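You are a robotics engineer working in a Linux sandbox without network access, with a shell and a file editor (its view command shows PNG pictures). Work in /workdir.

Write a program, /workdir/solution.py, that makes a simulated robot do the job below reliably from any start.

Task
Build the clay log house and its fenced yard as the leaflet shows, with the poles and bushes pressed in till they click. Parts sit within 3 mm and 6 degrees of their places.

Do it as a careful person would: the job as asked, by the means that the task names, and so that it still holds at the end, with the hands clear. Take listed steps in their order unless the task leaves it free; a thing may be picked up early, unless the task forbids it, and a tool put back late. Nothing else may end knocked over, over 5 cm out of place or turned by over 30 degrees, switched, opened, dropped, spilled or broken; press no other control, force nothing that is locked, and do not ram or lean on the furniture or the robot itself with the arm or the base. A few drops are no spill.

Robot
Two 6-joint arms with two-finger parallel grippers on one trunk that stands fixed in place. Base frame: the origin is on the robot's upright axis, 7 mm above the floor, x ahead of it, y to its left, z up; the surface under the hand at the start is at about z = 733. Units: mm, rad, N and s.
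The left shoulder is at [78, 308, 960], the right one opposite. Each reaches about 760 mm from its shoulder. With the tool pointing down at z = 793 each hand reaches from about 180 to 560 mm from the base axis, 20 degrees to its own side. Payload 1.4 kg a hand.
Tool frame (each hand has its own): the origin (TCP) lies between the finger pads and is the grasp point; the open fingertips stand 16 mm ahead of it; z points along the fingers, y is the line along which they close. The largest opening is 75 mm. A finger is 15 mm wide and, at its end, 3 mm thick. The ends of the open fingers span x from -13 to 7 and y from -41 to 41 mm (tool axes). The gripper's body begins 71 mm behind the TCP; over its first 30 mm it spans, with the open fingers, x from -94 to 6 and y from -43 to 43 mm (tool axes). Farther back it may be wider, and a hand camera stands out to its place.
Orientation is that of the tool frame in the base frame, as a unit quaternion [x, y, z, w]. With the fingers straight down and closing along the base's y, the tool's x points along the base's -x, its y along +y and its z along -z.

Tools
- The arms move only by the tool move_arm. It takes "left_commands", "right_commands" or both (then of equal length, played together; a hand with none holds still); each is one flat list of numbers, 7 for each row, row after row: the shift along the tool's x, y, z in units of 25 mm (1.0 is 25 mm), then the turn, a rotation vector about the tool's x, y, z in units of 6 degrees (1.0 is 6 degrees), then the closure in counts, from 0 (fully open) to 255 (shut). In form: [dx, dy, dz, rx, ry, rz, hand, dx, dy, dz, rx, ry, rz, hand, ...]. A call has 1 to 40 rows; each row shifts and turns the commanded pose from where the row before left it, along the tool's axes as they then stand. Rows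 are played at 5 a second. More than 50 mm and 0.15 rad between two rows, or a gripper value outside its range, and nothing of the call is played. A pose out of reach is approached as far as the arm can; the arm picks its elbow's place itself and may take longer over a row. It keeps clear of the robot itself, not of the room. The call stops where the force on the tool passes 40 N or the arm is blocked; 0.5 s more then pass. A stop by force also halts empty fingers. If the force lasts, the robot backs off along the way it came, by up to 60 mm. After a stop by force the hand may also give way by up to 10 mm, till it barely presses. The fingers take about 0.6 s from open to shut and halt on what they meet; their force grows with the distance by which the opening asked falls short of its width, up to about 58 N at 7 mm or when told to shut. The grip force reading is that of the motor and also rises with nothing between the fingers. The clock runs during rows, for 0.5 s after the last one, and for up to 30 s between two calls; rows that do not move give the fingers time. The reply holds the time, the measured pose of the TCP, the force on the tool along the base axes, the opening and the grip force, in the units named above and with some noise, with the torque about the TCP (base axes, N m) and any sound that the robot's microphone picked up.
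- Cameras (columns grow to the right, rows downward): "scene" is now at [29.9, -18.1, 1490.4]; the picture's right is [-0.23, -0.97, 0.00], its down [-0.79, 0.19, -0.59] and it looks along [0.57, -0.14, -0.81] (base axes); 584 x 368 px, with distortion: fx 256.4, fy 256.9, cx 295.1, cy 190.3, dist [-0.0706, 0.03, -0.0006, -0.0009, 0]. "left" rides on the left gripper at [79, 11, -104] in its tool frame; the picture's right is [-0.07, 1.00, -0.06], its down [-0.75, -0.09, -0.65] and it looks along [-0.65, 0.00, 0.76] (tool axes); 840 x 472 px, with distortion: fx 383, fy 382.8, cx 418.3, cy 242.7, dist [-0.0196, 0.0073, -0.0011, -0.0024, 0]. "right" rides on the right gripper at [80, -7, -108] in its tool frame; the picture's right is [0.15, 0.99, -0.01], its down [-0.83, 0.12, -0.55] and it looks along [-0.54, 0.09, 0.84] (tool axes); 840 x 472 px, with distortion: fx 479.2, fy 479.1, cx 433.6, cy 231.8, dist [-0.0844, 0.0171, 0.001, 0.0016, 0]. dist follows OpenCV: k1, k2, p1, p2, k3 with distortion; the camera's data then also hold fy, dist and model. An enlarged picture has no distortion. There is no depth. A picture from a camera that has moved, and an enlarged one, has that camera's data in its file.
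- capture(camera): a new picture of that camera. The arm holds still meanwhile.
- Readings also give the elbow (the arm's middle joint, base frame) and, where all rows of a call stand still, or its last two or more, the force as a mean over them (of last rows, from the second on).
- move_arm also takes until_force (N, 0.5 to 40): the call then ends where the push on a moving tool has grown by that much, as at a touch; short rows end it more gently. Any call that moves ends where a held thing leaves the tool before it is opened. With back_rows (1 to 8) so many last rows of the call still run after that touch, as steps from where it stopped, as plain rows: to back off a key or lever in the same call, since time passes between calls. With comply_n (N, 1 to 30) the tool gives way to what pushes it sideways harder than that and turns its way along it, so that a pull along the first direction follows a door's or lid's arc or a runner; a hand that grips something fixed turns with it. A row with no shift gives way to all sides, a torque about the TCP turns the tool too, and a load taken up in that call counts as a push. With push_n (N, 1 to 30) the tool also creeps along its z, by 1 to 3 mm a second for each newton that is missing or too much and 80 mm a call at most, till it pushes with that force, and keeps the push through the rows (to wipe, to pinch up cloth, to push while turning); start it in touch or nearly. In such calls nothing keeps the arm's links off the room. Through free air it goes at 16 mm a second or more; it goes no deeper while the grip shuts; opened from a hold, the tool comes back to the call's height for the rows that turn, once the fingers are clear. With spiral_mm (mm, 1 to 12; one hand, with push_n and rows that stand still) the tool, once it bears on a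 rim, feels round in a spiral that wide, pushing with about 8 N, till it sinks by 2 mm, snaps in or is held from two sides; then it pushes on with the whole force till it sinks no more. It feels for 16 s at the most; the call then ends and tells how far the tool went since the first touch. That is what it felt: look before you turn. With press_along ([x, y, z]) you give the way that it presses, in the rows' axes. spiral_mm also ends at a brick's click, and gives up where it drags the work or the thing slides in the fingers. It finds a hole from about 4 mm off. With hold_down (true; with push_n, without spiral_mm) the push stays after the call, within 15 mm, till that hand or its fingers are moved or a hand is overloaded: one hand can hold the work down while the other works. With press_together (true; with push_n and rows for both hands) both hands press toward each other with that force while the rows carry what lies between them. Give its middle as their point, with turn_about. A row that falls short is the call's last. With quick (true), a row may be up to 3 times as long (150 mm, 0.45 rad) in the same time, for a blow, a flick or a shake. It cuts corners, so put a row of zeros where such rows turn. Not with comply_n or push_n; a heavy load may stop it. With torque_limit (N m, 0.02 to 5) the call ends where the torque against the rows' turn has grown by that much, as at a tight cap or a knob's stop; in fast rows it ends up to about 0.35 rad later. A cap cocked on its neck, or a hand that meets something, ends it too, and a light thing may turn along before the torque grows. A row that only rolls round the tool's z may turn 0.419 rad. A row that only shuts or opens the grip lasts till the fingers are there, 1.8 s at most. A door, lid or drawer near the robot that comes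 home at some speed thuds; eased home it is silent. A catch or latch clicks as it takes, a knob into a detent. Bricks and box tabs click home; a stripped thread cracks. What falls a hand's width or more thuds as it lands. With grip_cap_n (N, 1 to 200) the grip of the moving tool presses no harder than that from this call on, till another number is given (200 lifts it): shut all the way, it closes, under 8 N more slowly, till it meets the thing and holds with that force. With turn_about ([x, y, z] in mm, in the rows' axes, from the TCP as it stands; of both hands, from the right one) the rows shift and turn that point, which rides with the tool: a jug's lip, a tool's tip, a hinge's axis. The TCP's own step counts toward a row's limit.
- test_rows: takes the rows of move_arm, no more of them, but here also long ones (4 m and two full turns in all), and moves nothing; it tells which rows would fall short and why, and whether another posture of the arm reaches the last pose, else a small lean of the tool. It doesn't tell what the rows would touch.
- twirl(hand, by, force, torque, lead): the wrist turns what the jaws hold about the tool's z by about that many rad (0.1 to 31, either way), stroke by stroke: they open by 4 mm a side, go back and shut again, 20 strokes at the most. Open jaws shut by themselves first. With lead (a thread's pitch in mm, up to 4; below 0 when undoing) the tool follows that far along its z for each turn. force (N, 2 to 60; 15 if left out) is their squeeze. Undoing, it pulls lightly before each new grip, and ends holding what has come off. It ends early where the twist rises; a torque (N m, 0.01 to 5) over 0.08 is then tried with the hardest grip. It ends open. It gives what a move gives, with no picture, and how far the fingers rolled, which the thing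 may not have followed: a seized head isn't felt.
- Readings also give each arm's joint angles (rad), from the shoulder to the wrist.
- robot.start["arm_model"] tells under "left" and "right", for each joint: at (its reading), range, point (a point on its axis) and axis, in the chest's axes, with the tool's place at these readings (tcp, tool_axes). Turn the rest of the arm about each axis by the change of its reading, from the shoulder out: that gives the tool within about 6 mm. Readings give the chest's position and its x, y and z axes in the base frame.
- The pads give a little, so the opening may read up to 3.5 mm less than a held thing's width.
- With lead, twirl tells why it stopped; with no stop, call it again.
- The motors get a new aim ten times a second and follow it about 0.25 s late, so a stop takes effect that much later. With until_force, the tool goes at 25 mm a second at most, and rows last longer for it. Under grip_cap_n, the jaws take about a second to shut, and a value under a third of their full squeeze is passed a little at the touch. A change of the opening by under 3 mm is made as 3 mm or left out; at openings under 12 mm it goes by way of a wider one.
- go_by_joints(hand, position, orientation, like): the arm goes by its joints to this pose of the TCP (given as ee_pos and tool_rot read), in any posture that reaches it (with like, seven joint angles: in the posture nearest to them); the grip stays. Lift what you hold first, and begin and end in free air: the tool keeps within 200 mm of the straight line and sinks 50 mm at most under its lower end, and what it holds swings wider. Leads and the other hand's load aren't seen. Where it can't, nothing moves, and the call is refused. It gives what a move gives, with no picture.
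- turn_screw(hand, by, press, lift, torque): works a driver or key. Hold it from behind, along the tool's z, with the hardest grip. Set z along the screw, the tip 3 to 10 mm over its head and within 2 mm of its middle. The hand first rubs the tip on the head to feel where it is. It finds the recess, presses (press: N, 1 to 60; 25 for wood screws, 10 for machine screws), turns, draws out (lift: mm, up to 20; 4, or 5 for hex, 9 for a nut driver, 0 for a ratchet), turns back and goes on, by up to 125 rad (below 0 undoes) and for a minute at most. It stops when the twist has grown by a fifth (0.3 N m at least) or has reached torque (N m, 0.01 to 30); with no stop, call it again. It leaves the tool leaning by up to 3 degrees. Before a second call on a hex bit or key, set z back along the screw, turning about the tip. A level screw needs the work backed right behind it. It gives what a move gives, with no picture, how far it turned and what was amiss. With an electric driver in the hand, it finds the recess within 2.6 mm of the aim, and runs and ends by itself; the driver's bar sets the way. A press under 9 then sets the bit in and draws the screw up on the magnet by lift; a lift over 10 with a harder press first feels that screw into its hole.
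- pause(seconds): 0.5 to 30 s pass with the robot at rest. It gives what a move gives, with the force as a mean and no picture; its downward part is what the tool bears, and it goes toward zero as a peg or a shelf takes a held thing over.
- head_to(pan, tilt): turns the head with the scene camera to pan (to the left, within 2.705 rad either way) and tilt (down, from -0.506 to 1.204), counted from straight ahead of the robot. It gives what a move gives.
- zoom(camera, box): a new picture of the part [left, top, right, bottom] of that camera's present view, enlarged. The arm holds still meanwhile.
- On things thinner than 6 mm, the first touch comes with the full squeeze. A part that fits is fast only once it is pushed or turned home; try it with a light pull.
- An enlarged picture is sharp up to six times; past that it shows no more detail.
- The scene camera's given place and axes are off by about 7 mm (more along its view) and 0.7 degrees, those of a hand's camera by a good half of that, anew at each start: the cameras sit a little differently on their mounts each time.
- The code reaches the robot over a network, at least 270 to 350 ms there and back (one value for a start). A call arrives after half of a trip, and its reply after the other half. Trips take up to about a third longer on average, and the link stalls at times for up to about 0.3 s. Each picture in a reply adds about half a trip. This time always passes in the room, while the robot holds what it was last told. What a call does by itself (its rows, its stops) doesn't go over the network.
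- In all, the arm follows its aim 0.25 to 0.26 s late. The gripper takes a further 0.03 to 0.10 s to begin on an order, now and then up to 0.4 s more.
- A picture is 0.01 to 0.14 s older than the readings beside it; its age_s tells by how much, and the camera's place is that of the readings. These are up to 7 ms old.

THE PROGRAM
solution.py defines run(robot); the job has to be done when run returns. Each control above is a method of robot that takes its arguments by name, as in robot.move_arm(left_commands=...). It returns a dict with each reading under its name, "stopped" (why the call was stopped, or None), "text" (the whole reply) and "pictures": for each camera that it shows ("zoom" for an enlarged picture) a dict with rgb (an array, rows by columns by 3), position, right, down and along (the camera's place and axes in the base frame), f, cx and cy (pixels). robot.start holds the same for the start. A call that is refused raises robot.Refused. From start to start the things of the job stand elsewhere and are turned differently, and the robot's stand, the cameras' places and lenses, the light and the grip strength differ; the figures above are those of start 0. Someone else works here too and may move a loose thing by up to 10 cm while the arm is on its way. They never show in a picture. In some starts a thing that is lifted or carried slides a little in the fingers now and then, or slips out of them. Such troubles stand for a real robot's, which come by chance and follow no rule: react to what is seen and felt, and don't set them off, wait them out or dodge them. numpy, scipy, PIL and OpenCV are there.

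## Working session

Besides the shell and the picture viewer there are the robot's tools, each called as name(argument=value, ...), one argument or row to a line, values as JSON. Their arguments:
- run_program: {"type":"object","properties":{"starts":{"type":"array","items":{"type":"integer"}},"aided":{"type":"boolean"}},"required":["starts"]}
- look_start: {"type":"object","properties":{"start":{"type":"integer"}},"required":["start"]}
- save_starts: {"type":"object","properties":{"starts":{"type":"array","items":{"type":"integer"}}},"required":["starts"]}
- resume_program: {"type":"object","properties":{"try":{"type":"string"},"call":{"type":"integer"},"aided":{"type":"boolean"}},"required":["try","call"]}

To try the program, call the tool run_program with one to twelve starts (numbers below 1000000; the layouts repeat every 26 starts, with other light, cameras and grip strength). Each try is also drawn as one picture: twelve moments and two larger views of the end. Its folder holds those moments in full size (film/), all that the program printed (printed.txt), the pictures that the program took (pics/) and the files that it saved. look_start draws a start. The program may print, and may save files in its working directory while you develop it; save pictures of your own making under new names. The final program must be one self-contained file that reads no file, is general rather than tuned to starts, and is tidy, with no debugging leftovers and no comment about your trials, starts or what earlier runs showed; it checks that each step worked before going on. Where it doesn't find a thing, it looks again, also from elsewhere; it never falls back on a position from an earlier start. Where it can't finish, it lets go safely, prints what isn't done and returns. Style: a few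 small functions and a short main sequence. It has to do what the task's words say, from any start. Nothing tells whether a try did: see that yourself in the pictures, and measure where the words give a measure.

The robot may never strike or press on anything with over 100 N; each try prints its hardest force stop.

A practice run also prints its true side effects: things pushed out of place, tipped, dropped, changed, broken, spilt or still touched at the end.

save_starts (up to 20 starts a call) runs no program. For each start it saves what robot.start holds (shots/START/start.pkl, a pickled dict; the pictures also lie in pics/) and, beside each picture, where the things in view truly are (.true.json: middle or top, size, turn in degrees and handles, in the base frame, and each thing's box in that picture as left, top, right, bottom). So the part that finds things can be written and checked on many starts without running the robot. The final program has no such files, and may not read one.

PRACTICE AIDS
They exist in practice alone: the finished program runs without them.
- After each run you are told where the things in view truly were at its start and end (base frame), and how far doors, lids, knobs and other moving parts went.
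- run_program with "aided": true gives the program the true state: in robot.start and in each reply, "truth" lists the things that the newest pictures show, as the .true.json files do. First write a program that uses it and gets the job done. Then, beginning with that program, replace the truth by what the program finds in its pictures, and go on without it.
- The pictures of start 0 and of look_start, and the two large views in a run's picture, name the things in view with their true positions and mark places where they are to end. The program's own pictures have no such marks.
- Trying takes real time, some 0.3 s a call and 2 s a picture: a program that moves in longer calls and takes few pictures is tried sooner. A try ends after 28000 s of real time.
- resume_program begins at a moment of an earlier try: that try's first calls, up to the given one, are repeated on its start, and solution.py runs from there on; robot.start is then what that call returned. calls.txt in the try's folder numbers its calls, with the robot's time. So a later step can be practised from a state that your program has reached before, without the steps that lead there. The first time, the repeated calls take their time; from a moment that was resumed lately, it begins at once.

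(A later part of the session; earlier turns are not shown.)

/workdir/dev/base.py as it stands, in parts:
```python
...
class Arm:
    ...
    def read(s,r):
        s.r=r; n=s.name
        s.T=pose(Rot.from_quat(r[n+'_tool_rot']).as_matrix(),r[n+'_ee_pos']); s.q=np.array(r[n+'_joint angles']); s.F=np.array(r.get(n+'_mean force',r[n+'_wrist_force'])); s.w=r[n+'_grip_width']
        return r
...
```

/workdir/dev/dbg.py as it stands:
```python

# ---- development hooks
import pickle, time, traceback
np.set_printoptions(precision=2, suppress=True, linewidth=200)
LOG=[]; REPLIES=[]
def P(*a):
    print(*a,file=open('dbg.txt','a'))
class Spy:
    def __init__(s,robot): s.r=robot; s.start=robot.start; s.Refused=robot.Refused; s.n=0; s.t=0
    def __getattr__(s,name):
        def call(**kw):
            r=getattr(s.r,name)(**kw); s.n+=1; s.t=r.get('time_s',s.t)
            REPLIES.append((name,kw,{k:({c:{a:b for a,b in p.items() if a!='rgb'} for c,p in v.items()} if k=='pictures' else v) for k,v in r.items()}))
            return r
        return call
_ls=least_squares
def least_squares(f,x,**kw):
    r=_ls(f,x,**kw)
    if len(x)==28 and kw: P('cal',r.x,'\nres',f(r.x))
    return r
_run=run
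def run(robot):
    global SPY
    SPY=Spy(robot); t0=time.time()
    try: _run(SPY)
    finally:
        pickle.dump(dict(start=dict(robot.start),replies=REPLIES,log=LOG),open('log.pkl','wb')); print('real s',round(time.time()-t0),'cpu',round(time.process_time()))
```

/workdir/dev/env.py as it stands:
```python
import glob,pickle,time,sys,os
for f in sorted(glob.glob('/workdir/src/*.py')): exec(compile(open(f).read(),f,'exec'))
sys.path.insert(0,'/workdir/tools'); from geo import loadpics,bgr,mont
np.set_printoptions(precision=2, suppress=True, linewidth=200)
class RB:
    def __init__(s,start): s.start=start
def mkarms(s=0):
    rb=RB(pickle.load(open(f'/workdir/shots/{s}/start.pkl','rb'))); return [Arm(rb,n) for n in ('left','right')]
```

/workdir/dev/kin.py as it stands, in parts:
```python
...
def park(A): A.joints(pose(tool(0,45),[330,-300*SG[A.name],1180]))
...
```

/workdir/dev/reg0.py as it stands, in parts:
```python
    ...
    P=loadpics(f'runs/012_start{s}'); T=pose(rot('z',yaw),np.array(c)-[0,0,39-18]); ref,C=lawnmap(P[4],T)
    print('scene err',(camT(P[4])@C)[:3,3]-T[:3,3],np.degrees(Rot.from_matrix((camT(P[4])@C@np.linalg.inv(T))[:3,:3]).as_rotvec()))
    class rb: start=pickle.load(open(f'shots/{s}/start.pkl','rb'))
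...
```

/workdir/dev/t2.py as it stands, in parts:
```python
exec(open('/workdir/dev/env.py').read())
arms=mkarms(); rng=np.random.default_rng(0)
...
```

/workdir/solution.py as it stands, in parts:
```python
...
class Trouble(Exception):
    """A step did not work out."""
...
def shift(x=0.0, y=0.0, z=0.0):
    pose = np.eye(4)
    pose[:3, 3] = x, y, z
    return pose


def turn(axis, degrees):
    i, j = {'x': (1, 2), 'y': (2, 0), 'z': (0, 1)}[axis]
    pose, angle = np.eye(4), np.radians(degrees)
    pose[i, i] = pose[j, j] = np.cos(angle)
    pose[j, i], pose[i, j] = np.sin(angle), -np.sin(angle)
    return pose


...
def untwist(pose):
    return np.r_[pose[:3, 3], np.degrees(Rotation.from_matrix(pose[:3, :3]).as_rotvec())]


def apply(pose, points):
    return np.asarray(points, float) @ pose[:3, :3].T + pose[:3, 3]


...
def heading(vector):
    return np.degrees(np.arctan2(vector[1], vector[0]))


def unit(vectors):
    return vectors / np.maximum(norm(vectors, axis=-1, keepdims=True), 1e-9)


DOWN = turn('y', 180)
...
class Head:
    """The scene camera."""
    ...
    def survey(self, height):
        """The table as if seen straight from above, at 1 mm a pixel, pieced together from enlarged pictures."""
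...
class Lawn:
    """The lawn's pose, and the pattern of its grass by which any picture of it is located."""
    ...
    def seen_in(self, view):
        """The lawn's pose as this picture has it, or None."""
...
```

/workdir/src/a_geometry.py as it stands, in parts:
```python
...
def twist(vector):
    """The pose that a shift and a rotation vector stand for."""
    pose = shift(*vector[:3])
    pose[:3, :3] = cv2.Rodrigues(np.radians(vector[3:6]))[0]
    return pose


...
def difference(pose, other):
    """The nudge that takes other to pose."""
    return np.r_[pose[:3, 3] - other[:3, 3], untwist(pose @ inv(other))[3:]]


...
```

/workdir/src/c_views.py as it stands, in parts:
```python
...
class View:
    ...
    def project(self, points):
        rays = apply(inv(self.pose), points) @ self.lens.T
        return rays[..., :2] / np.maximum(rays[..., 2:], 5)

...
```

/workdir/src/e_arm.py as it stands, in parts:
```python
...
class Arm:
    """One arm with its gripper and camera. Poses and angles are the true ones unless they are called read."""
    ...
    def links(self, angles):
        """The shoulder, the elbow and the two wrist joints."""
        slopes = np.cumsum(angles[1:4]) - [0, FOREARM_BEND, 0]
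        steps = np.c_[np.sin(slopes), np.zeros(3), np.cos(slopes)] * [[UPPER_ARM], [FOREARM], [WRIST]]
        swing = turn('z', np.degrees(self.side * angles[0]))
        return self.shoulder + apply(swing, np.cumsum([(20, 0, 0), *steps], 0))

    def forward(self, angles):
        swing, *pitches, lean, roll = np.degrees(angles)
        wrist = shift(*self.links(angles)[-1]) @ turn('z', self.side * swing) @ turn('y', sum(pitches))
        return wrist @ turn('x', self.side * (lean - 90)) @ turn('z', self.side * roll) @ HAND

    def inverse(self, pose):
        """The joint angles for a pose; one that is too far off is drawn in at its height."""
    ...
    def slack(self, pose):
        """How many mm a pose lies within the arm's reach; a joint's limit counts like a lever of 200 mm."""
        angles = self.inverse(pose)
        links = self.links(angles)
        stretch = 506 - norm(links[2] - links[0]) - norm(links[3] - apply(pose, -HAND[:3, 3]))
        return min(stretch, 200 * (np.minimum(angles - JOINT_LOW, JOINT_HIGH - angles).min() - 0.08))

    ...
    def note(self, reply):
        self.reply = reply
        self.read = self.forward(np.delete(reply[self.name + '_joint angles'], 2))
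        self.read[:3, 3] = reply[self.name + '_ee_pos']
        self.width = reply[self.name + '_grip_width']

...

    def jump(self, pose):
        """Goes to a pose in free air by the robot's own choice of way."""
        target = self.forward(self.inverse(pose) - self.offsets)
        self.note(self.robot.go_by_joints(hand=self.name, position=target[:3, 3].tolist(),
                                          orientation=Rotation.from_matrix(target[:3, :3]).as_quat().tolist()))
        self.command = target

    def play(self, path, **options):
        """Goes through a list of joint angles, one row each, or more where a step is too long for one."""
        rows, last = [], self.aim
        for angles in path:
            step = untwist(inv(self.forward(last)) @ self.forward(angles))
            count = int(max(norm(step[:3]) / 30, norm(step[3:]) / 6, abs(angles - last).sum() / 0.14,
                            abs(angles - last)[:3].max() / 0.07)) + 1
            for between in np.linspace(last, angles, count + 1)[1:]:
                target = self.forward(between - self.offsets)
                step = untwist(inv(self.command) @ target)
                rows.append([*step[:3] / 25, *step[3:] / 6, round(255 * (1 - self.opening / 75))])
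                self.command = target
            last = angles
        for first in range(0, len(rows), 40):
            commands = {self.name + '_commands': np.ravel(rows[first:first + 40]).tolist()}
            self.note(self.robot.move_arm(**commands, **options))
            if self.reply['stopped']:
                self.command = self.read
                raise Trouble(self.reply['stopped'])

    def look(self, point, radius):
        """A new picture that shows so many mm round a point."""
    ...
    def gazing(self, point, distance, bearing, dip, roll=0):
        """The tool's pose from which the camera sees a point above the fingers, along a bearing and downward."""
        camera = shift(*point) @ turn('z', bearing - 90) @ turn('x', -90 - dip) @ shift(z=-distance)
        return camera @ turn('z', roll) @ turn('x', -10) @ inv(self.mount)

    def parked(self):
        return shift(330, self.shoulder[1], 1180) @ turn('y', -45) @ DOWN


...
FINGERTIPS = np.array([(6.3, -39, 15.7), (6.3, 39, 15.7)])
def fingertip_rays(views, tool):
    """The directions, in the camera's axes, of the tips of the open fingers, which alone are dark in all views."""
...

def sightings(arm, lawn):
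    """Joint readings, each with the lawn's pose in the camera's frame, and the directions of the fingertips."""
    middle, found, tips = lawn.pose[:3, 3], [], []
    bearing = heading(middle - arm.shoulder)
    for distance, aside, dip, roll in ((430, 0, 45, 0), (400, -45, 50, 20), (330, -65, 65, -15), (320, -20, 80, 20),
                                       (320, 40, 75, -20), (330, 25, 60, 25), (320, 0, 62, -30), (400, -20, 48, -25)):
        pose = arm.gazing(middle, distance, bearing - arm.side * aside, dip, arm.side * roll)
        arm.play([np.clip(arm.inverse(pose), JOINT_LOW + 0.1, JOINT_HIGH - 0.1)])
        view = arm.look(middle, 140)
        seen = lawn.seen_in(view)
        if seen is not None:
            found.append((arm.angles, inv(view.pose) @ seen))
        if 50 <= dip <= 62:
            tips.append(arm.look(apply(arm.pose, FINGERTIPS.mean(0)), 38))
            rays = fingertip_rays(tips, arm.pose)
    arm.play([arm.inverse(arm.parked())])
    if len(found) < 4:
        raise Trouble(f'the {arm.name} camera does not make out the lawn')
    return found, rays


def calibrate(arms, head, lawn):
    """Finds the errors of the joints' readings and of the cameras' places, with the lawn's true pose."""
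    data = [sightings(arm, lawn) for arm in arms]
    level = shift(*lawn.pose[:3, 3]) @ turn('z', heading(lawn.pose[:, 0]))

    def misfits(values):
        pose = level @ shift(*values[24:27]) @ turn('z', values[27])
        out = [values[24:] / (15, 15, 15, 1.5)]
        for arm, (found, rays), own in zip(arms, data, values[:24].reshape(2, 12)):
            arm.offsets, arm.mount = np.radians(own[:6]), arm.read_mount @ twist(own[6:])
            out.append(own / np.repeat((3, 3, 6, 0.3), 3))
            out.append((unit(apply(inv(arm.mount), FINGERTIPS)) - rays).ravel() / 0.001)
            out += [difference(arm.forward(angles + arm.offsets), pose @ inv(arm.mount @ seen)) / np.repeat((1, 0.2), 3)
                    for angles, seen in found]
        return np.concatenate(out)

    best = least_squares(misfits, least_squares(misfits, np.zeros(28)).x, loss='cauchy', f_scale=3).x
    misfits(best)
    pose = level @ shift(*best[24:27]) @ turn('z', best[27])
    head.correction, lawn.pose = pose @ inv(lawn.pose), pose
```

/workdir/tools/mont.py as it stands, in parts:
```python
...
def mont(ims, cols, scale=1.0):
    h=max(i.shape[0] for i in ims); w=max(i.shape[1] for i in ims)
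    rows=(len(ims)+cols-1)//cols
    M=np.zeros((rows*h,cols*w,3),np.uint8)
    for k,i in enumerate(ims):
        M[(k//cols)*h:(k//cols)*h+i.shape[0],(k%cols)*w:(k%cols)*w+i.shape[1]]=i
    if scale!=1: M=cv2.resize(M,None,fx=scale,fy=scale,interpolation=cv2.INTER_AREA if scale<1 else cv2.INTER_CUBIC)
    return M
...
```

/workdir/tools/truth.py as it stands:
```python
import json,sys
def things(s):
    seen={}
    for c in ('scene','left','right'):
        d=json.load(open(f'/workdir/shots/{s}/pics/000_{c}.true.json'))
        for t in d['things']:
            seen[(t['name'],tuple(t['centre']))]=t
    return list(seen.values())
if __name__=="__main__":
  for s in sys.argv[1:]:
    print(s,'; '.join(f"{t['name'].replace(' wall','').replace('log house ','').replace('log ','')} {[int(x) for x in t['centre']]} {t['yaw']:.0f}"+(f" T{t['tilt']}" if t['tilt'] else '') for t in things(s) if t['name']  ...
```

```bash
cd /workdir && sed -i "s/return camera @ turn('z', roll) @ turn('x', -10)/return camera @ turn('z', 180 + roll) @ turn('x', -10)/; s/sees a point above the fingers/sees a point beyond the fingers/" src/e_arm.py && python3 dev/t2.py
```

```text
81
[(150, 30, 1180, 30), (150, 190, 1060, -60), (150, 190, 1180, 60), (150, 270, 1120, 0), (230, 30, 1000, 60), (230, 110, 1000, -60), (230, 110, 1000, 60), (310, 270, 1060, 30)] [0.18 0.28 0.24 0.13 0.22 0.09 0.12 0.17 0.8  0.89 1.03 0.15]
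(150, 30, 1180, 30) [ 0.84 -0.05  1.44  1.35  1.68  1.34] 48.0 [ 256.97  -42.32 1098.21]
(150, 190, 1060, -60) [ 1.25 -0.19  2.09  0.95  2.34 -0.06] 36.0 [ 245.3  -114.67 1000.61]
(150, 190, 1180, 60) [ 0.09 -0.41  1.85  1.28  1.04  0.79] 45.0 [ 253.13 -171.47 1094.54]
(150, 270, 1120, 0) [ 0.4  -0.44  1.85  1.23  1.47 -0.05] 38.0 [ 253.22 -203.03 1063.93]
(230, 30, 1000, 60) [ 0.61 -0.11  2.42  0.09  1.56  1.54] 39.0 [341.23 -48.93 925.47]
(230, 110, 1000, -60) [ 1.07  0.28  1.85  0.69  2.29 -0.15] 37.0 [331.32 -46.48 936.89]
(230, 110, 1000, 60) [ 0.33 -0.13  2.42  0.16  1.21  1.14] 37.0 [344.39 -99.46 928.67]
(310, 270, 1060, 30) [ 0.1   0.27  1.52  1.14  1.08 -0.16] 41.0 [ 397.92 -193.    992.  ]
```

```bash
cd /workdir && python3 - <<'EOF'
import re
s=open('src/e_arm.py').read()
a=s.index('def sightings'); b=s.index('def calibrate')
s=s[:a]+'''def varied_postures(arm, point, count):
    """Postures, as unlike as may be, in which the arm looks at a point from high over the table's middle."""
    postures = []
    for x, y, z, roll in product((170, 250, 330, 410), (-30, 50, 130, 210, 290), (1000, 1070, 1140), (-60, -20, 20, 60)):
        sight = point - (x, -arm.side * y, z)
        dip = np.degrees(np.arcsin(-unit(sight)[2]))
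        pose = arm.gazing(point, norm(sight), heading(sight), dip, roll)
        angles = arm.inverse(pose)
        if dip > 35 and pose[2, 3] > 910 and arm.slack(pose) > 5 and abs(arm.links(angles)[:, 1]).max() < 340:
            postures.append(angles)
    chosen = [arm.aim]
    for _ in range(count):
        chosen.append(max(postures, key=lambda angles: norm((angles - chosen) * (2, 2, 1, 1, 1, 0.4), axis=1).min()))
    return sorted(chosen[1:], key=lambda angles: angles[5])


def sightings(arm, lawn):
    """Joint readings, each with the lawn's pose in the camera's frame, and the directions of the fingertips."""
    found, tips = [], []
    for number, angles in enumerate(varied_postures(arm, lawn.pose[:3, 3], 9)):
        arm.jump(angles)
        view = arm.look(lawn.pose[:3, 3], 140)
        seen = lawn.seen_in(view)
        if seen is not None:
            found.append((arm.angles, inv(view.pose) @ seen))
        if number % 3 == 2:
            tips.append(arm.look(apply(arm.pose, FINGERTIPS.mean(0)), 38))
    if len(found) < 4:
        raise Trouble(f'the {arm.name} camera does not make out the lawn')
    rays = fingertip_rays(tips, arm.pose)
    arm.park()
    return found, rays


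'''+s[b:]
a=s.index('    def jump'); b=s.index('        for first in')
s=s[:a]+'''    def jump(self, angles):
        """Goes quickly by the joints through free air."""
        target = self.forward(angles - self.offsets)
        try:
            self.note(self.robot.go_by_joints(hand=self.name, position=target[:3, 3].tolist(),
                                              orientation=Rotation.from_matrix(target[:3, :3]).as_quat().tolist(),
                                              like=np.insert(angles - self.offsets, 2, 0).tolist()))
            self.command = target
        except self.robot.Refused:
            self.play([angles])
        self.heed()

    def heed(self):
        if self.reply['stopped']:
            self.command = self.read
            raise Trouble(self.reply['stopped'])

    def play(self, path, **options):
        """Goes through a list of joint angles, one row each, or more where a step is too long for one."""
        rows = []
        for last, angles in zip([self.aim, *path], path):
            for count in range(2, 200):
                poses = [self.forward(between - self.offsets) for between in np.linspace(last, angles, count)[1:]]
                steps = np.array([untwist(inv(a) @ b) for a, b in zip([self.command, *poses], poses)])
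                if norm(steps[:, :3], axis=1).max() < 48 and norm(steps[:, 3:], axis=1).max() < 8.4:
                    break
            rows += [[*step[:3] / 25, *step[3:] / 6, round(255 * (1 - self.opening / 75))] for step in steps]
            self.command = poses[-1]
'''+s[b:]
s=s.replace('''            if self.reply['stopped']:
                self.command = self.read
                raise Trouble(self.reply['stopped'])

    def look''','''            self.heed()

    def look''')
s=s.replace('''    def parked(self):
        return shift(330, self.shoulder[1], 1180) @ turn('y', -45) @ DOWN''','''    def park(self):
        self.jump(self.inverse(shift(330, self.shoulder[1], 1190) @ turn('y', -48) @ DOWN))''')
open('src/e_arm.py','w').write(s)
EOF
cat > dev/m1.py <<'EOF'
def run(robot):
    arms=[Arm(robot,n) for n in ('left','right')]
    for arm in arms: arm.park()
    head=Head(robot); lawn=Lawn(head)
    calibrate(arms,head,lawn); print(untwist(lawn.pose)+[0,0,21,0,0,0])
    plan=head.survey(lawn.pose[2,3]-18); LOG.append(dict(plan=plan.__dict__,lawn=lawn.pose,arms=[(a.offsets,a.mount) for a in arms]))
    for arm in arms:
        c=np.array([450,lawn.pose[1,3]-arm.side*300,lawn.pose[2,3]]); y=np.clip(c[1],-400,330)
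        for T in (shift(330,y*.6,900)@turn('z',-arm.side*25)@turn('y',-20)@DOWN,shift(450,y,900)@turn('y',-10)@DOWN):
            arm.jump(arm.inverse(T)); LOG.append(arm.look(c,300).__dict__)
        arm.park()
EOF
cat src/*.py dev/m1.py dev/dbg.py > solution.py
```

```text
(no output)
```

run_program(
  starts=[0,2,3,8,11,13],
)

```text
start 0: the program ran to its end; ended at 84 s after 68 calls; force stops 0; side effects: none; picture: runs/021_start0/film.png
truly, at the start (base frame, mm): log house lawn middle [484.0, -78.0, 772.0], turned -102.0 degrees; lower side wall middle [561.0, -435.0, 756.0], turned -91.0 degrees; lower side wall middle [446.0, -298.0, 756.0], turned -91.0 degrees; doorway wall middle [464.0, 363.0, 751.0], turned 7.0 degrees; plain end wall middle [504.0, -299.0, 756.0], turned -91.0 degrees; window wall middle [445.0, -434.0, 752.0], turned -91.0 degrees; window wall middle [562.0, -299.0, 752.0], turned -91.0 degrees; log gable middle [387.0, -433.0, 770.0], turned -89.0 degrees; log gable middle [388.0, -297.0, 770.0], turned 89.0 degrees; plank door middle [520.0, 302.0, 755.0], turned -93.0 degrees; ridge beam middle [212.0, -451.0, 738.0], turned -20.0 degrees; roof half middle [451.0, 119.0, 778.0], turned -102.0 degrees; roof half middle [468.0, 266.0, 778.0], turned -97.0 degrees; long fence middle [511.0, 109.0, 759.0], turned -93.0 degrees; long fence middle [516.0, 214.0, 759.0], turned -93.0 degrees; short fence middle [565.0, 89.0, 759.0], turned -93.0 degrees
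truly, at the end (base frame, mm): log house lawn middle [484.0, -78.0, 772.0], turned -102.0 degrees; lower side wall middle [561.0, -435.0, 756.0], turned -91.0 degrees; lower side wall middle [446.0, -298.0, 756.0], turned -91.0 degrees; doorway wall middle [464.0, 363.0, 751.0], turned 7.0 degrees; plain end wall middle [504.0, -299.0, 756.0], turned -91.0 degrees; window wall middle [445.0, -434.0, 752.0], turned -91.0 degrees; window wall middle [562.0, -299.0, 752.0], turned -91.0 degrees; log gable middle [387.0, -433.0, 770.0], turned -89.0 degrees; log gable middle [388.0, -297.0, 770.0], turned 89.0 degrees; plank door middle [520.0, 302.0, 755.0], turned -93.0 degrees; ridge beam middle [212.0, -451.0, 738.0], turned -20.0 degrees; roof half middle [451.0, 119.0, 778.0], turned -102.0 degrees; roof half middle [468.0, 266.0, 778.0], turned -97.0 degrees; long fence middle [511.0, 109.0, 759.0], turned -93.0 degrees; long fence middle [516.0, 214.0, 759.0], turned -93.0 degrees; short fence middle [565.0, 89.0, 759.0], turned -93.0 degrees
[ 486.26  -95.1   772.36    0.      0.   -104.58]
real s 105 cpu 23

start 2: the program ran to its end; ended at 89 s after 68 calls; force stops 0; side effects: none; picture: runs/021_start2/film.png
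truly, at the start (base frame, mm): log house lawn middle [560.0, -7.0, 776.0], turned -8.0 degrees; lower side wall middle [486.0, 395.0, 760.0], turned 93.0 degrees; lower side wall middle [602.0, 401.0, 760.0], turned -87.0 degrees; doorway wall middle [551.0, 262.0, 760.0], turned 93.0 degrees; plain end wall middle [544.0, 398.0, 760.0], turned 93.0 degrees; window wall middle [493.0, 259.0, 756.0], turned -87.0 degrees; window wall middle [609.0, 265.0, 756.0], turned 93.0 degrees; log gable middle [660.0, 404.0, 774.0], turned 93.0 degrees; log gable middle [667.0, 268.0, 774.0], turned 93.0 degrees; plank door middle [478.0, -384.0, 759.0], turned 73.0 degrees; ridge beam middle [353.0, -251.0, 751.0], turned 145.0 degrees; roof half middle [616.0, -205.0, 775.0], turned 86.0 degrees; roof half middle [534.0, -363.0, 782.0], turned 64.0 degrees; long fence middle [535.0, -200.0, 763.0], turned 73.0 degrees; long fence middle [504.0, -300.0, 763.0], turned 73.0 degrees; short fence middle [488.0, -167.0, 763.0], turned 73.0 degrees
truly, at the end (base frame, mm): log house lawn middle [560.0, -7.0, 776.0], turned -8.0 degrees; lower side wall middle [486.0, 395.0, 760.0], turned 93.0 degrees; lower side wall middle [602.0, 401.0, 760.0], turned -87.0 degrees; doorway wall middle [551.0, 262.0, 760.0], turned 93.0 degrees; plain end wall middle [544.0, 398.0, 760.0], turned 93.0 degrees; window wall middle [493.0, 259.0, 756.0], turned -87.0 degrees; window wall middle [609.0, 265.0, 756.0], turned 93.0 degrees; log gable middle [660.0, 404.0, 774.0], turned 93.0 degrees; log gable middle [667.0, 268.0, 774.0], turned 93.0 degrees; plank door middle [478.0, -384.0, 759.0], turned 73.0 degrees; ridge beam middle [353.0, -251.0, 751.0], turned 145.0 degrees; roof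 half middle [616.0, -205.0, 775.0], turned 86.0 degrees; roof half middle [534.0, -363.0, 782.0], turned 64.0 degrees; long fence middle [535.0, -200.0, 763.0], turned 73.0 degrees; long fence middle [504.0, -300.0, 763.0], turned 73.0 degrees; short fence middle [488.0, -167.0, 763.0], turned 73.0 degrees
[553.87   0.92 777.88   0.     0.    -7.36]
real s 114 cpu 25

start 3: the program ran to its end; ended at 92 s after 68 calls; force stops 0; side effects: none; picture: runs/021_start3/film.png
truly, at the start (base frame, mm): log house lawn middle [538.0, 120.0, 789.0], turned -87.0 degrees; lower side wall middle [362.0, 433.0, 773.0], turned 119.0 degrees; lower side wall middle [463.0, 489.0, 773.0], turned 119.0 degrees; doorway wall middle [479.0, 342.0, 773.0], turned -61.0 degrees; plain end wall middle [412.0, 461.0, 773.0], turned -61.0 degrees; window wall middle [428.0, 314.0, 768.0], turned 119.0 degrees; window wall middle [529.0, 370.0, 768.0], turned 119.0 degrees; log gable middle [514.0, 517.0, 786.0], turned 119.0 degrees; plank door middle [582.0, -269.0, 772.0], turned 88.0 degrees; ridge beam middle [519.0, -262.0, 768.0], turned -146.0 degrees; roof half middle [645.0, -107.0, 794.0], turned 96.0 degrees; roof half middle [687.0, -270.0, 788.0], turned 8.0 degrees; long fence middle [588.0, -77.0, 775.0], turned 88.0 degrees; long fence middle [585.0, -181.0, 775.0], turned 88.0 degrees; short fence middle [535.0, -58.0, 775.0], turned 88.0 degrees; short fence middle [533.0, -135.0, 775.0], turned 88.0 degrees
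truly, at the end (base frame, mm): log house lawn middle [538.0, 120.0, 789.0], turned -87.0 degrees; lower side wall middle [362.0, 433.0, 773.0], turned 119.0 degrees; lower side wall middle [463.0, 489.0, 773.0], turned 119.0 degrees; doorway wall middle [479.0, 342.0, 773.0], turned -61.0 degrees; plain end wall middle [412.0, 461.0, 773.0], turned -61.0 degrees; window wall middle [428.0, 314.0, 768.0], turned 119.0 degrees; window wall middle [529.0, 370.0, 768.0], turned 119.0 degrees; log gable middle [514.0, 517.0, 786.0], turned 119.0 degrees; log gable middle [574.0, 410.0, 786.0], turned -61.0 degrees; plank door middle [582.0, -269.0, 772.0], turned 88.0 degrees; ridge beam middle [519.0, -262.0, 768.0], turned -146.0 degrees; roof half middle [645.0, -107.0, 794.0], turned 96.0 degrees; roof half middle [687.0, -270.0, 788.0], turned 8.0 degrees; long fence middle [588.0, -77.0, 775.0], turned 88.0 degrees; long fence middle [585.0, -181.0, 775.0], turned 88.0 degrees; short fence middle [535.0, -58.0, 775.0], turned 88.0 degrees
[529.3  117.65 790.46   0.     0.   -87.64]
real s 118 cpu 31

start 8: the program ran to its end; ended at 89 s after 68 calls; force stops 0; side effects: none; picture: runs/021_start8/film.png
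truly, at the start (base frame, mm): log house lawn middle [571.0, -3.0, 774.0], turned -96.0 degrees; lower side wall middle [674.0, 334.0, 758.0], turned 69.0 degrees; lower side wall middle [517.0, 249.0, 758.0], turned 69.0 degrees; doorway wall middle [620.0, 355.0, 758.0], turned 69.0 degrees; plain end wall middle [571.0, 228.0, 758.0], turned 69.0 degrees; window wall middle [566.0, 376.0, 754.0], turned 69.0 degrees; window wall middle [626.0, 207.0, 754.0], turned 69.0 degrees; log gable middle [728.0, 314.0, 772.0], turned -111.0 degrees; log gable middle [680.0, 187.0, 772.0], turned 69.0 degrees; plank door middle [472.0, -433.0, 757.0], turned 76.0 degrees; ridge beam middle [380.0, -397.0, 753.0], turned 97.0 degrees; roof half middle [608.0, -247.0, 773.0], turned 53.0 degrees; roof half middle [540.0, -394.0, 780.0], turned 87.0 degrees; long fence middle [519.0, -245.0, 760.0], turned 76.0 degrees; long fence middle [494.0, -347.0, 760.0], turned 76.0 degrees; short fence middle [471.0, -216.0, 760.0], turned 76.0 degrees
truly, at the end (base frame, mm): log house lawn middle [571.0, -3.0, 774.0], turned -96.0 degrees; lower side wall middle [674.0, 334.0, 758.0], turned 69.0 degrees; lower side wall middle [517.0, 249.0, 758.0], turned 69.0 degrees; doorway wall middle [620.0, 355.0, 758.0], turned 69.0 degrees; plain end wall middle [571.0, 228.0, 758.0], turned 69.0 degrees; window wall middle [566.0, 376.0, 754.0], turned 69.0 degrees; window wall middle [626.0, 207.0, 754.0], turned 69.0 degrees; log gable middle [728.0, 314.0, 772.0], turned -111.0 degrees; log gable middle [680.0, 187.0, 772.0], turned 69.0 degrees; plank door middle [472.0, -433.0, 757.0], turned 76.0 degrees; ridge beam middle [380.0, -397.0, 753.0], turned 97.0 degrees; roof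 half middle [608.0, -247.0, 773.0], turned 53.0 degrees; roof half middle [540.0, -394.0, 780.0], turned 87.0 degrees; long fence middle [519.0, -245.0, 760.0], turned 76.0 degrees; long fence middle [494.0, -347.0, 760.0], turned 76.0 degrees; short fence middle [471.0, -216.0, 760.0], turned 76.0 degrees
[580.29  -1.95 772.67   0.     0.   -96.2 ]
real s 112 cpu 25

start 11: the program ran to its end; ended at 96 s after 68 calls; force stops 0; side effects: none; picture: runs/021_start11/film.png
truly, at the start (base frame, mm): log house lawn middle [492.0, 231.0, 777.0], turned -66.0 degrees; lower side wall middle [276.0, 508.0, 761.0], turned 127.0 degrees; lower side wall middle [359.0, 400.0, 761.0], turned 127.0 degrees; doorway wall middle [322.0, 543.0, 761.0], turned 127.0 degrees; plain end wall middle [396.0, 446.0, 761.0], turned 127.0 degrees; window wall middle [368.0, 578.0, 757.0], turned 128.0 degrees; window wall middle [451.0, 470.0, 757.0], turned 127.0 degrees; log gable middle [414.0, 614.0, 775.0], turned 127.0 degrees; log gable middle [497.0, 506.0, 775.0], turned 127.0 degrees; plank door middle [559.0, -172.0, 760.0], turned 104.0 degrees; ridge beam middle [454.0, -135.0, 756.0], turned 117.0 degrees; roof half middle [580.0, 8.0, 783.0], turned 105.0 degrees; roof half middle [638.0, -134.0, 776.0], turned -137.0 degrees; long fence middle [511.0, 15.0, 764.0], turned 104.0 degrees; long fence middle [537.0, -87.0, 764.0], turned 104.0 degrees; short fence middle [455.0, 18.0, 764.0], turned 104.0 degrees
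truly, at the end (base frame, mm): log house lawn middle [492.0, 231.0, 777.0], turned -66.0 degrees; lower side wall middle [276.0, 508.0, 761.0], turned 127.0 degrees; lower side wall middle [359.0, 400.0, 761.0], turned 127.0 degrees; doorway wall middle [322.0, 543.0, 761.0], turned 127.0 degrees; plain end wall middle [396.0, 446.0, 761.0], turned 127.0 degrees; window wall middle [368.0, 578.0, 757.0], turned 128.0 degrees; window wall middle [451.0, 470.0, 757.0], turned 127.0 degrees; log gable middle [414.0, 614.0, 775.0], turned 127.0 degrees; log gable middle [497.0, 506.0, 775.0], turned 127.0 degrees; plank door middle [559.0, -172.0, 760.0], turned 104.0 degrees; ridge beam middle [454.0, -135.0, 756.0], turned 117.0 degrees; roof half middle [580.0, 8.0, 783.0], turned 105.0 degrees; roof half middle [638.0, -134.0, 776.0], turned -137.0 degrees; long fence middle [511.0, 15.0, 764.0], turned 104.0 degrees; long fence middle [537.0, -87.0, 764.0], turned 104.0 degrees; short fence middle [455.0, 18.0, 764.0], turned 104.0 degrees
[488.12 232.32 777.7    0.     0.   -65.54]
real s 124 cpu 29

start 13: the program ran to its end; ended at 86 s after 68 calls; force stops 0; side effects: none; picture: runs/021_start13/film.png
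truly, at the start (base frame, mm): log house lawn middle [543.0, -115.0, 777.0], turned -130.0 degrees; lower side wall middle [651.0, 220.0, 761.0], turned 60.0 degrees; lower side wall middle [581.0, 103.0, 761.0], turned 59.0 degrees; doorway wall middle [531.0, 133.0, 761.0], turned -121.0 degrees; plain end wall middle [602.0, 250.0, 761.0], turned -121.0 degrees; window wall middle [552.0, 280.0, 757.0], turned -121.0 degrees; window wall middle [482.0, 163.0, 757.0], turned 59.0 degrees; log gable middle [701.0, 190.0, 775.0], turned 59.0 degrees; log gable middle [631.0, 73.0, 775.0], turned 59.0 degrees; plank door middle [422.0, -511.0, 760.0], turned 77.0 degrees; ridge beam middle [332.0, -319.0, 756.0], turned 78.0 degrees; roof half middle [546.0, -348.0, 783.0], turned 74.0 degrees; roof half middle [527.0, -485.0, 776.0], turned 176.0 degrees; long fence middle [467.0, -323.0, 764.0], turned 77.0 degrees; long fence middle [443.0, -425.0, 764.0], turned 77.0 degrees; short fence middle [419.0, -294.0, 764.0], turned 77.0 degrees
truly, at the end (base frame, mm): log house lawn middle [543.0, -115.0, 777.0], turned -130.0 degrees; lower side wall middle [651.0, 220.0, 761.0], turned 60.0 degrees; lower side wall middle [581.0, 103.0, 761.0], turned 59.0 degrees; doorway wall middle [531.0, 133.0, 761.0], turned -121.0 degrees; plain end wall middle [602.0, 250.0, 761.0], turned -121.0 degrees; window wall middle [552.0, 280.0, 757.0], turned -121.0 degrees; window wall middle [482.0, 163.0, 757.0], turned 59.0 degrees; log gable middle [701.0, 190.0, 775.0], turned 59.0 degrees; log gable middle [631.0, 73.0, 775.0], turned 59.0 degrees; plank door middle [422.0, -511.0, 760.0], turned 77.0 degrees; ridge beam middle [332.0, -319.0, 756.0], turned 78.0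 degrees; roof half middle [546.0, -348.0, 783.0], turned 74.0 degrees; roof half middle [527.0, -485.0, 776.0], turned 176.0 degrees; long fence middle [467.0, -323.0, 764.0], turned 77.0 degrees; long fence middle [443.0, -425.0, 764.0], turned 77.0 degrees; short fence middle [419.0, -294.0, 764.0], turned 77.0 degrees
[ 544.82 -120.26  782.88    0.      0.   -130.54]
real s 114 cpu 25
```

```bash
cd /workdir && cat >> dev/env.py <<'EOF'
class Replay:
    class Refused(Exception): pass
    def __init__(s,d):
        s.D=pickle.load(open(d+'/log.pkl','rb')); s.start=s.D['start']; s.n=0
        s.files=[f for f in sorted(glob.glob(d+'/pics/*.png'),key=lambda f:int(os.path.basename(f).split('_')[0])) if not os.path.basename(f).startswith('000_')]; s.k=0
    def __getattr__(s,name):
        def call(**kw):
            n,k,r=s.D['replies'][s.n]
            if name=='go_by_joints' and n!=name: raise s.Refused()
            assert n==name,(s.n,n,name); s.n+=1
            for p in r.get('pictures',{}).values(): p['rgb']=bgr(cv2.imread(s.files[s.k])); s.k+=1
            return r
        return call
EOF
cat > dev/t3.py <<'EOF'
exec(open('/workdir/dev/env.py').read())
from truth import things
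if not os.path.exists('dev/sight.pkl'):
    out={}
    for s in (0,2,3,8,11,13):
        rb=Replay(f'runs/021_start{s}'); arms=[Arm(rb,n) for n in ('left','right')]
        for a in arms: a.park()
        head=Head(rb); lawn=Lawn(head); out[s]=[(a.read_mount,)+sightings(a,lawn) for a in arms],lawn.pose
    pickle.dump(out,open('dev/sight.pkl','wb'))
arms=mkarms()
for s,(D,L0) in pickle.load(open('dev/sight.pkl','rb')).items():
    t=[t for t in things(s) if 'lawn' in t['name']][0]; L=shift(*np.array(t['centre'])-[0,0,21])@turn('z',t['yaw'])
    print(s,'scene err',difference(L0,L))
    for a,(M,found,rays) in zip(arms,D):
      for mode in (0,1,2):
        def f(x,full=True):
            global UPPER_ARM,FOREARM
            UPPER_ARM,FOREARM=264+x[18],252.24+x[19]
            m=M@twist(x[6:12]); B=shift(*a.shoulder)@twist(x[12:18])@shift(*-a.shoulder)
            e=np.array([difference(B@a.forward(q+np.radians(x[:6])),L@inv(m@seen)) for q,seen in found]); r=(unit(apply(inv(m),FINGERTIPS))-rays).ravel()
            if not full: return e.std(0),abs(r).max()*140
            return np.r_[(e/np.repeat((1,.2),3)).ravel(),r/.001,x[:12]/np.repeat((3,3,6,.3),3),x[12:15]/(10 if mode<2 else .5),x[15:18]/(2 if mode==1 else .01),x[18:]/(10 if mode==2 else .01)]
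        r=least_squares(f,np.zeros(20)); print(' ',a.name[0],len(found),mode,round(2*r.cost),'base',r.x[12:17].round(1),'len',r.x[18:].round(1),*(('mnt',r.x[6:12].round(1),*f(r.x,False)[:1]) if mode==0 else ()))
EOF
python3 dev/t3.py
```

```text
0 scene err [13.5  -2.13  3.5  -0.37 -0.15 -0.59]
  l 9 0 36 base [-19.5  -1.4   1.4   0.   -0. ] len [0. 0.] mnt [ 2.3  0.3 -9.3 -0.1  0.  -0.1] [0.94 0.77 0.86 0.09 0.09 0.11]
  l 9 1 22 base [-17.7   0.2   1.2   0.3  -0.5] len [0. 0.]
  l 9 2 420 base [-4.8 -1.  -0.   0.  -0. ] len [ 0.3 -6.1]
  r 9 0 43 base [ 7.4 -3.1 -1.  -0.  -0. ] len [0. 0.] mnt [-2.2 -1.8  0.3  0.1  0.3 -0.3] [0.62 1.09 1.16 0.17 0.12 0.11]
  r 9 1 27 base [ 8.2 -4.4 -1.2 -0.1 -0.6] len [0. 0.]
  r 9 2 110 base [ 1.9 -1.1 -0.2  0.  -0. ] len [1.2 2.7]
2 scene err [-0.12  2.59 -2.87 -0.61 -0.02  0.23]
  l 9 0 35 base [ 9.5 -2.9 -2.5  0.  -0. ] len [0. 0.] mnt [  0.8   5.  -10.1  -0.1   0.2  -0.1] [0.73 0.93 0.75 0.14 0.09 0.13]
  l 9 1 29 base [10.1 -2.  -2.4  0.1 -0.3] len [0. 0.]
  l 9 2 112 base [ 2.2 -0.4 -0.3  0.  -0. ] len [1.4 5.5]
  r 9 0 43 base [ 3.  -1.8 -1.4 -0.  -0. ] len [0. 0.] mnt [ 1.1  3.3  1.2  0.1  0.2 -0. ] [1.15 0.94 0.88 0.14 0.15 0.14]
  r 9 1 28 base [ 4.  -3.9 -1.4 -0.1 -0.6] len [0. 0.]
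  r 9 2 48 base [ 0.5 -0.6 -0.4 -0.  -0. ] len [1.9 1.3]
3 scene err [  3.16  -0.41 -17.76   0.13   0.14  -0.4 ]
  l 9 0 40 base [ 7.  -0.  -0.6  0.  -0. ] len [0. 0.] mnt [-1.5  2.7 -4.2  0.3  0.1  0.1] [0.61 0.48 1.08 0.19 0.16 0.15]
  l 9 1 19 base [ 8.1  1.7 -0.7  0.2 -0.8] len [0. 0.]
  l 9 2 72 base [ 1.3  0.2 -0.   0.  -0. ] len [0.4 4.3]
  r 9 0 44 base [13.6 -5.3 -1.1 -0.  -0. ] len [ 0. -0.] mnt [-0.6  0.1 -2.  -0.3 -0.2  0.1] [0.73 1.09 1.18 0.07 0.12 0.13]
  r 9 1 36 base [14.9 -6.5 -1.  -0.4 -0.2] len [0. 0.]
  r 9 2 276 base [ 3.6 -1.6 -0.2  0.   0. ] len [0.4 3. ]
8 scene err [ -0.88 -14.69  -8.98  -0.2    0.41  -1.32]
  l 9 0 55 base [-10.2  -4.1   1.9   0.   -0. ] len [0. 0.] mnt [-0.2  0.6 -0.2 -0.2  0.1 -0.3] [1.14 1.16 1.17 0.12 0.14 0.13]
  l 9 1 33 base [-9.1 -2.1  1.7  0.3 -0.6] len [0. 0.]
  l 9 2 201 base [-3.  -1.3  0.   0.  -0. ] len [ 0.4 -1.7]
  r 9 0 39 base [-8.4 -1.6  0.5 -0.  -0. ] len [0. 0.] mnt [ 3.7 -1.6  6.8  0.1 -0.1 -0.1] [0.85 1.17 0.63 0.14 0.11 0.15]
  r 9 1 33 base [-7.8 -2.5  0.5 -0.1 -0.4] len [0. 0.]
  r 9 2 118 base [-2.2 -0.4 -0.  -0.  -0. ] len [ 1.4 -3.4]
11 scene err [-8.65  3.11 -7.35  0.    0.88  0.74]
  l 9 0 40 base [ 4.3  1.  -1.4  0.  -0. ] len [0. 0.] mnt [ 2.6  0.9  1.7 -0.1  0.2  0.3] [0.6  1.14 0.68 0.16 0.15 0.17]
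  l 9 1 31 base [ 4.6  1.6 -1.8  0.1 -0.5] len [0. 0.]
  l 9 2 52 base [ 0.8  0.4 -0.1  0.  -0. ] len [1.1 2.9]
  r 9 0 46 base [-0.4  3.7 -0.4 -0.  -0. ] len [0. 0.] mnt [-0.8 -1.8  7.1 -0.  -0.2 -0.2] [1.1  0.99 1.24 0.09 0.08 0.12]
  r 9 1 30 base [ 1.9  1.8 -0.2 -0.5 -0.3] len [0. 0.]
  r 9 2 51 base [-0.2  0.6 -0.2 -0.  -0. ] len [1.1 1.5]
13 scene err [-18.81  -2.18   1.62   0.38   0.39  -1.09]
  l 9 0 46 base [-6.1 -0.3 -0.6  0.  -0. ] len [0. 0.] mnt [ 1.8  2.7  4.1 -0.2  0.2 -0. ] [0.72 1.01 1.36 0.11 0.09 0.18]
  l 9 1 28 base [-3.8  1.6 -1.4  0.4 -0.5] len [0. 0.]
  l 9 2 77 base [-1.2 -0.2 -0.1  0.  -0. ] len [ 0.5 -2.3]
  r 9 0 4081 base [  3.2  -1.3 -11.6  -0.   -0. ] len [-0. -0.] mnt [-17.1  13.4   1.4  -1.1   7.2 -10.7] [6.99 6.3  3.85 0.16 0.33 0.22]
  r 9 1 4080 base [  3.6  -1.8 -11.6  -0.1  -0.1] len [-0. -0.]
  r 9 2 4059 base [ 2.   0.4 -0.9  0.   0. ] len [-4.3 -6.6]
```

```bash
cd /workdir && cat > dev/t4.py <<'EOF'
exec(open('/workdir/dev/env.py').read())
ims=[]
_f=fingertip_rays
def fingertip_rays(views,tool):
    r=_f(views,tool); v=views[-1]; im=bgr(np.max([v.rgb for v in views],0))
    for p in r@v.lens.T: cv2.circle(im,tuple((p[:2]/p[2]).round().astype(int)),4,(0,0,255),-1)
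    for p in v.project(apply(tool,FINGERTIPS)): cv2.circle(im,tuple(p.round().astype(int)),4,(255,0,0),-1)
    ims.append(im); return r
for s in (0,2,3,8,11,13):
    rb=Replay(f'runs/021_start{s}'); arms=[Arm(rb,n) for n in ('left','right')]
    for a in arms: a.park()
    head=Head(rb); lawn=Lawn(head); lawn.seen_in=lambda v:np.eye(4); [sightings(a,lawn) for a in arms]
cv2.imwrite('v/a.png',mont(ims,4,.5))
EOF
python3 dev/t4.py
```

```text
(no output)
```

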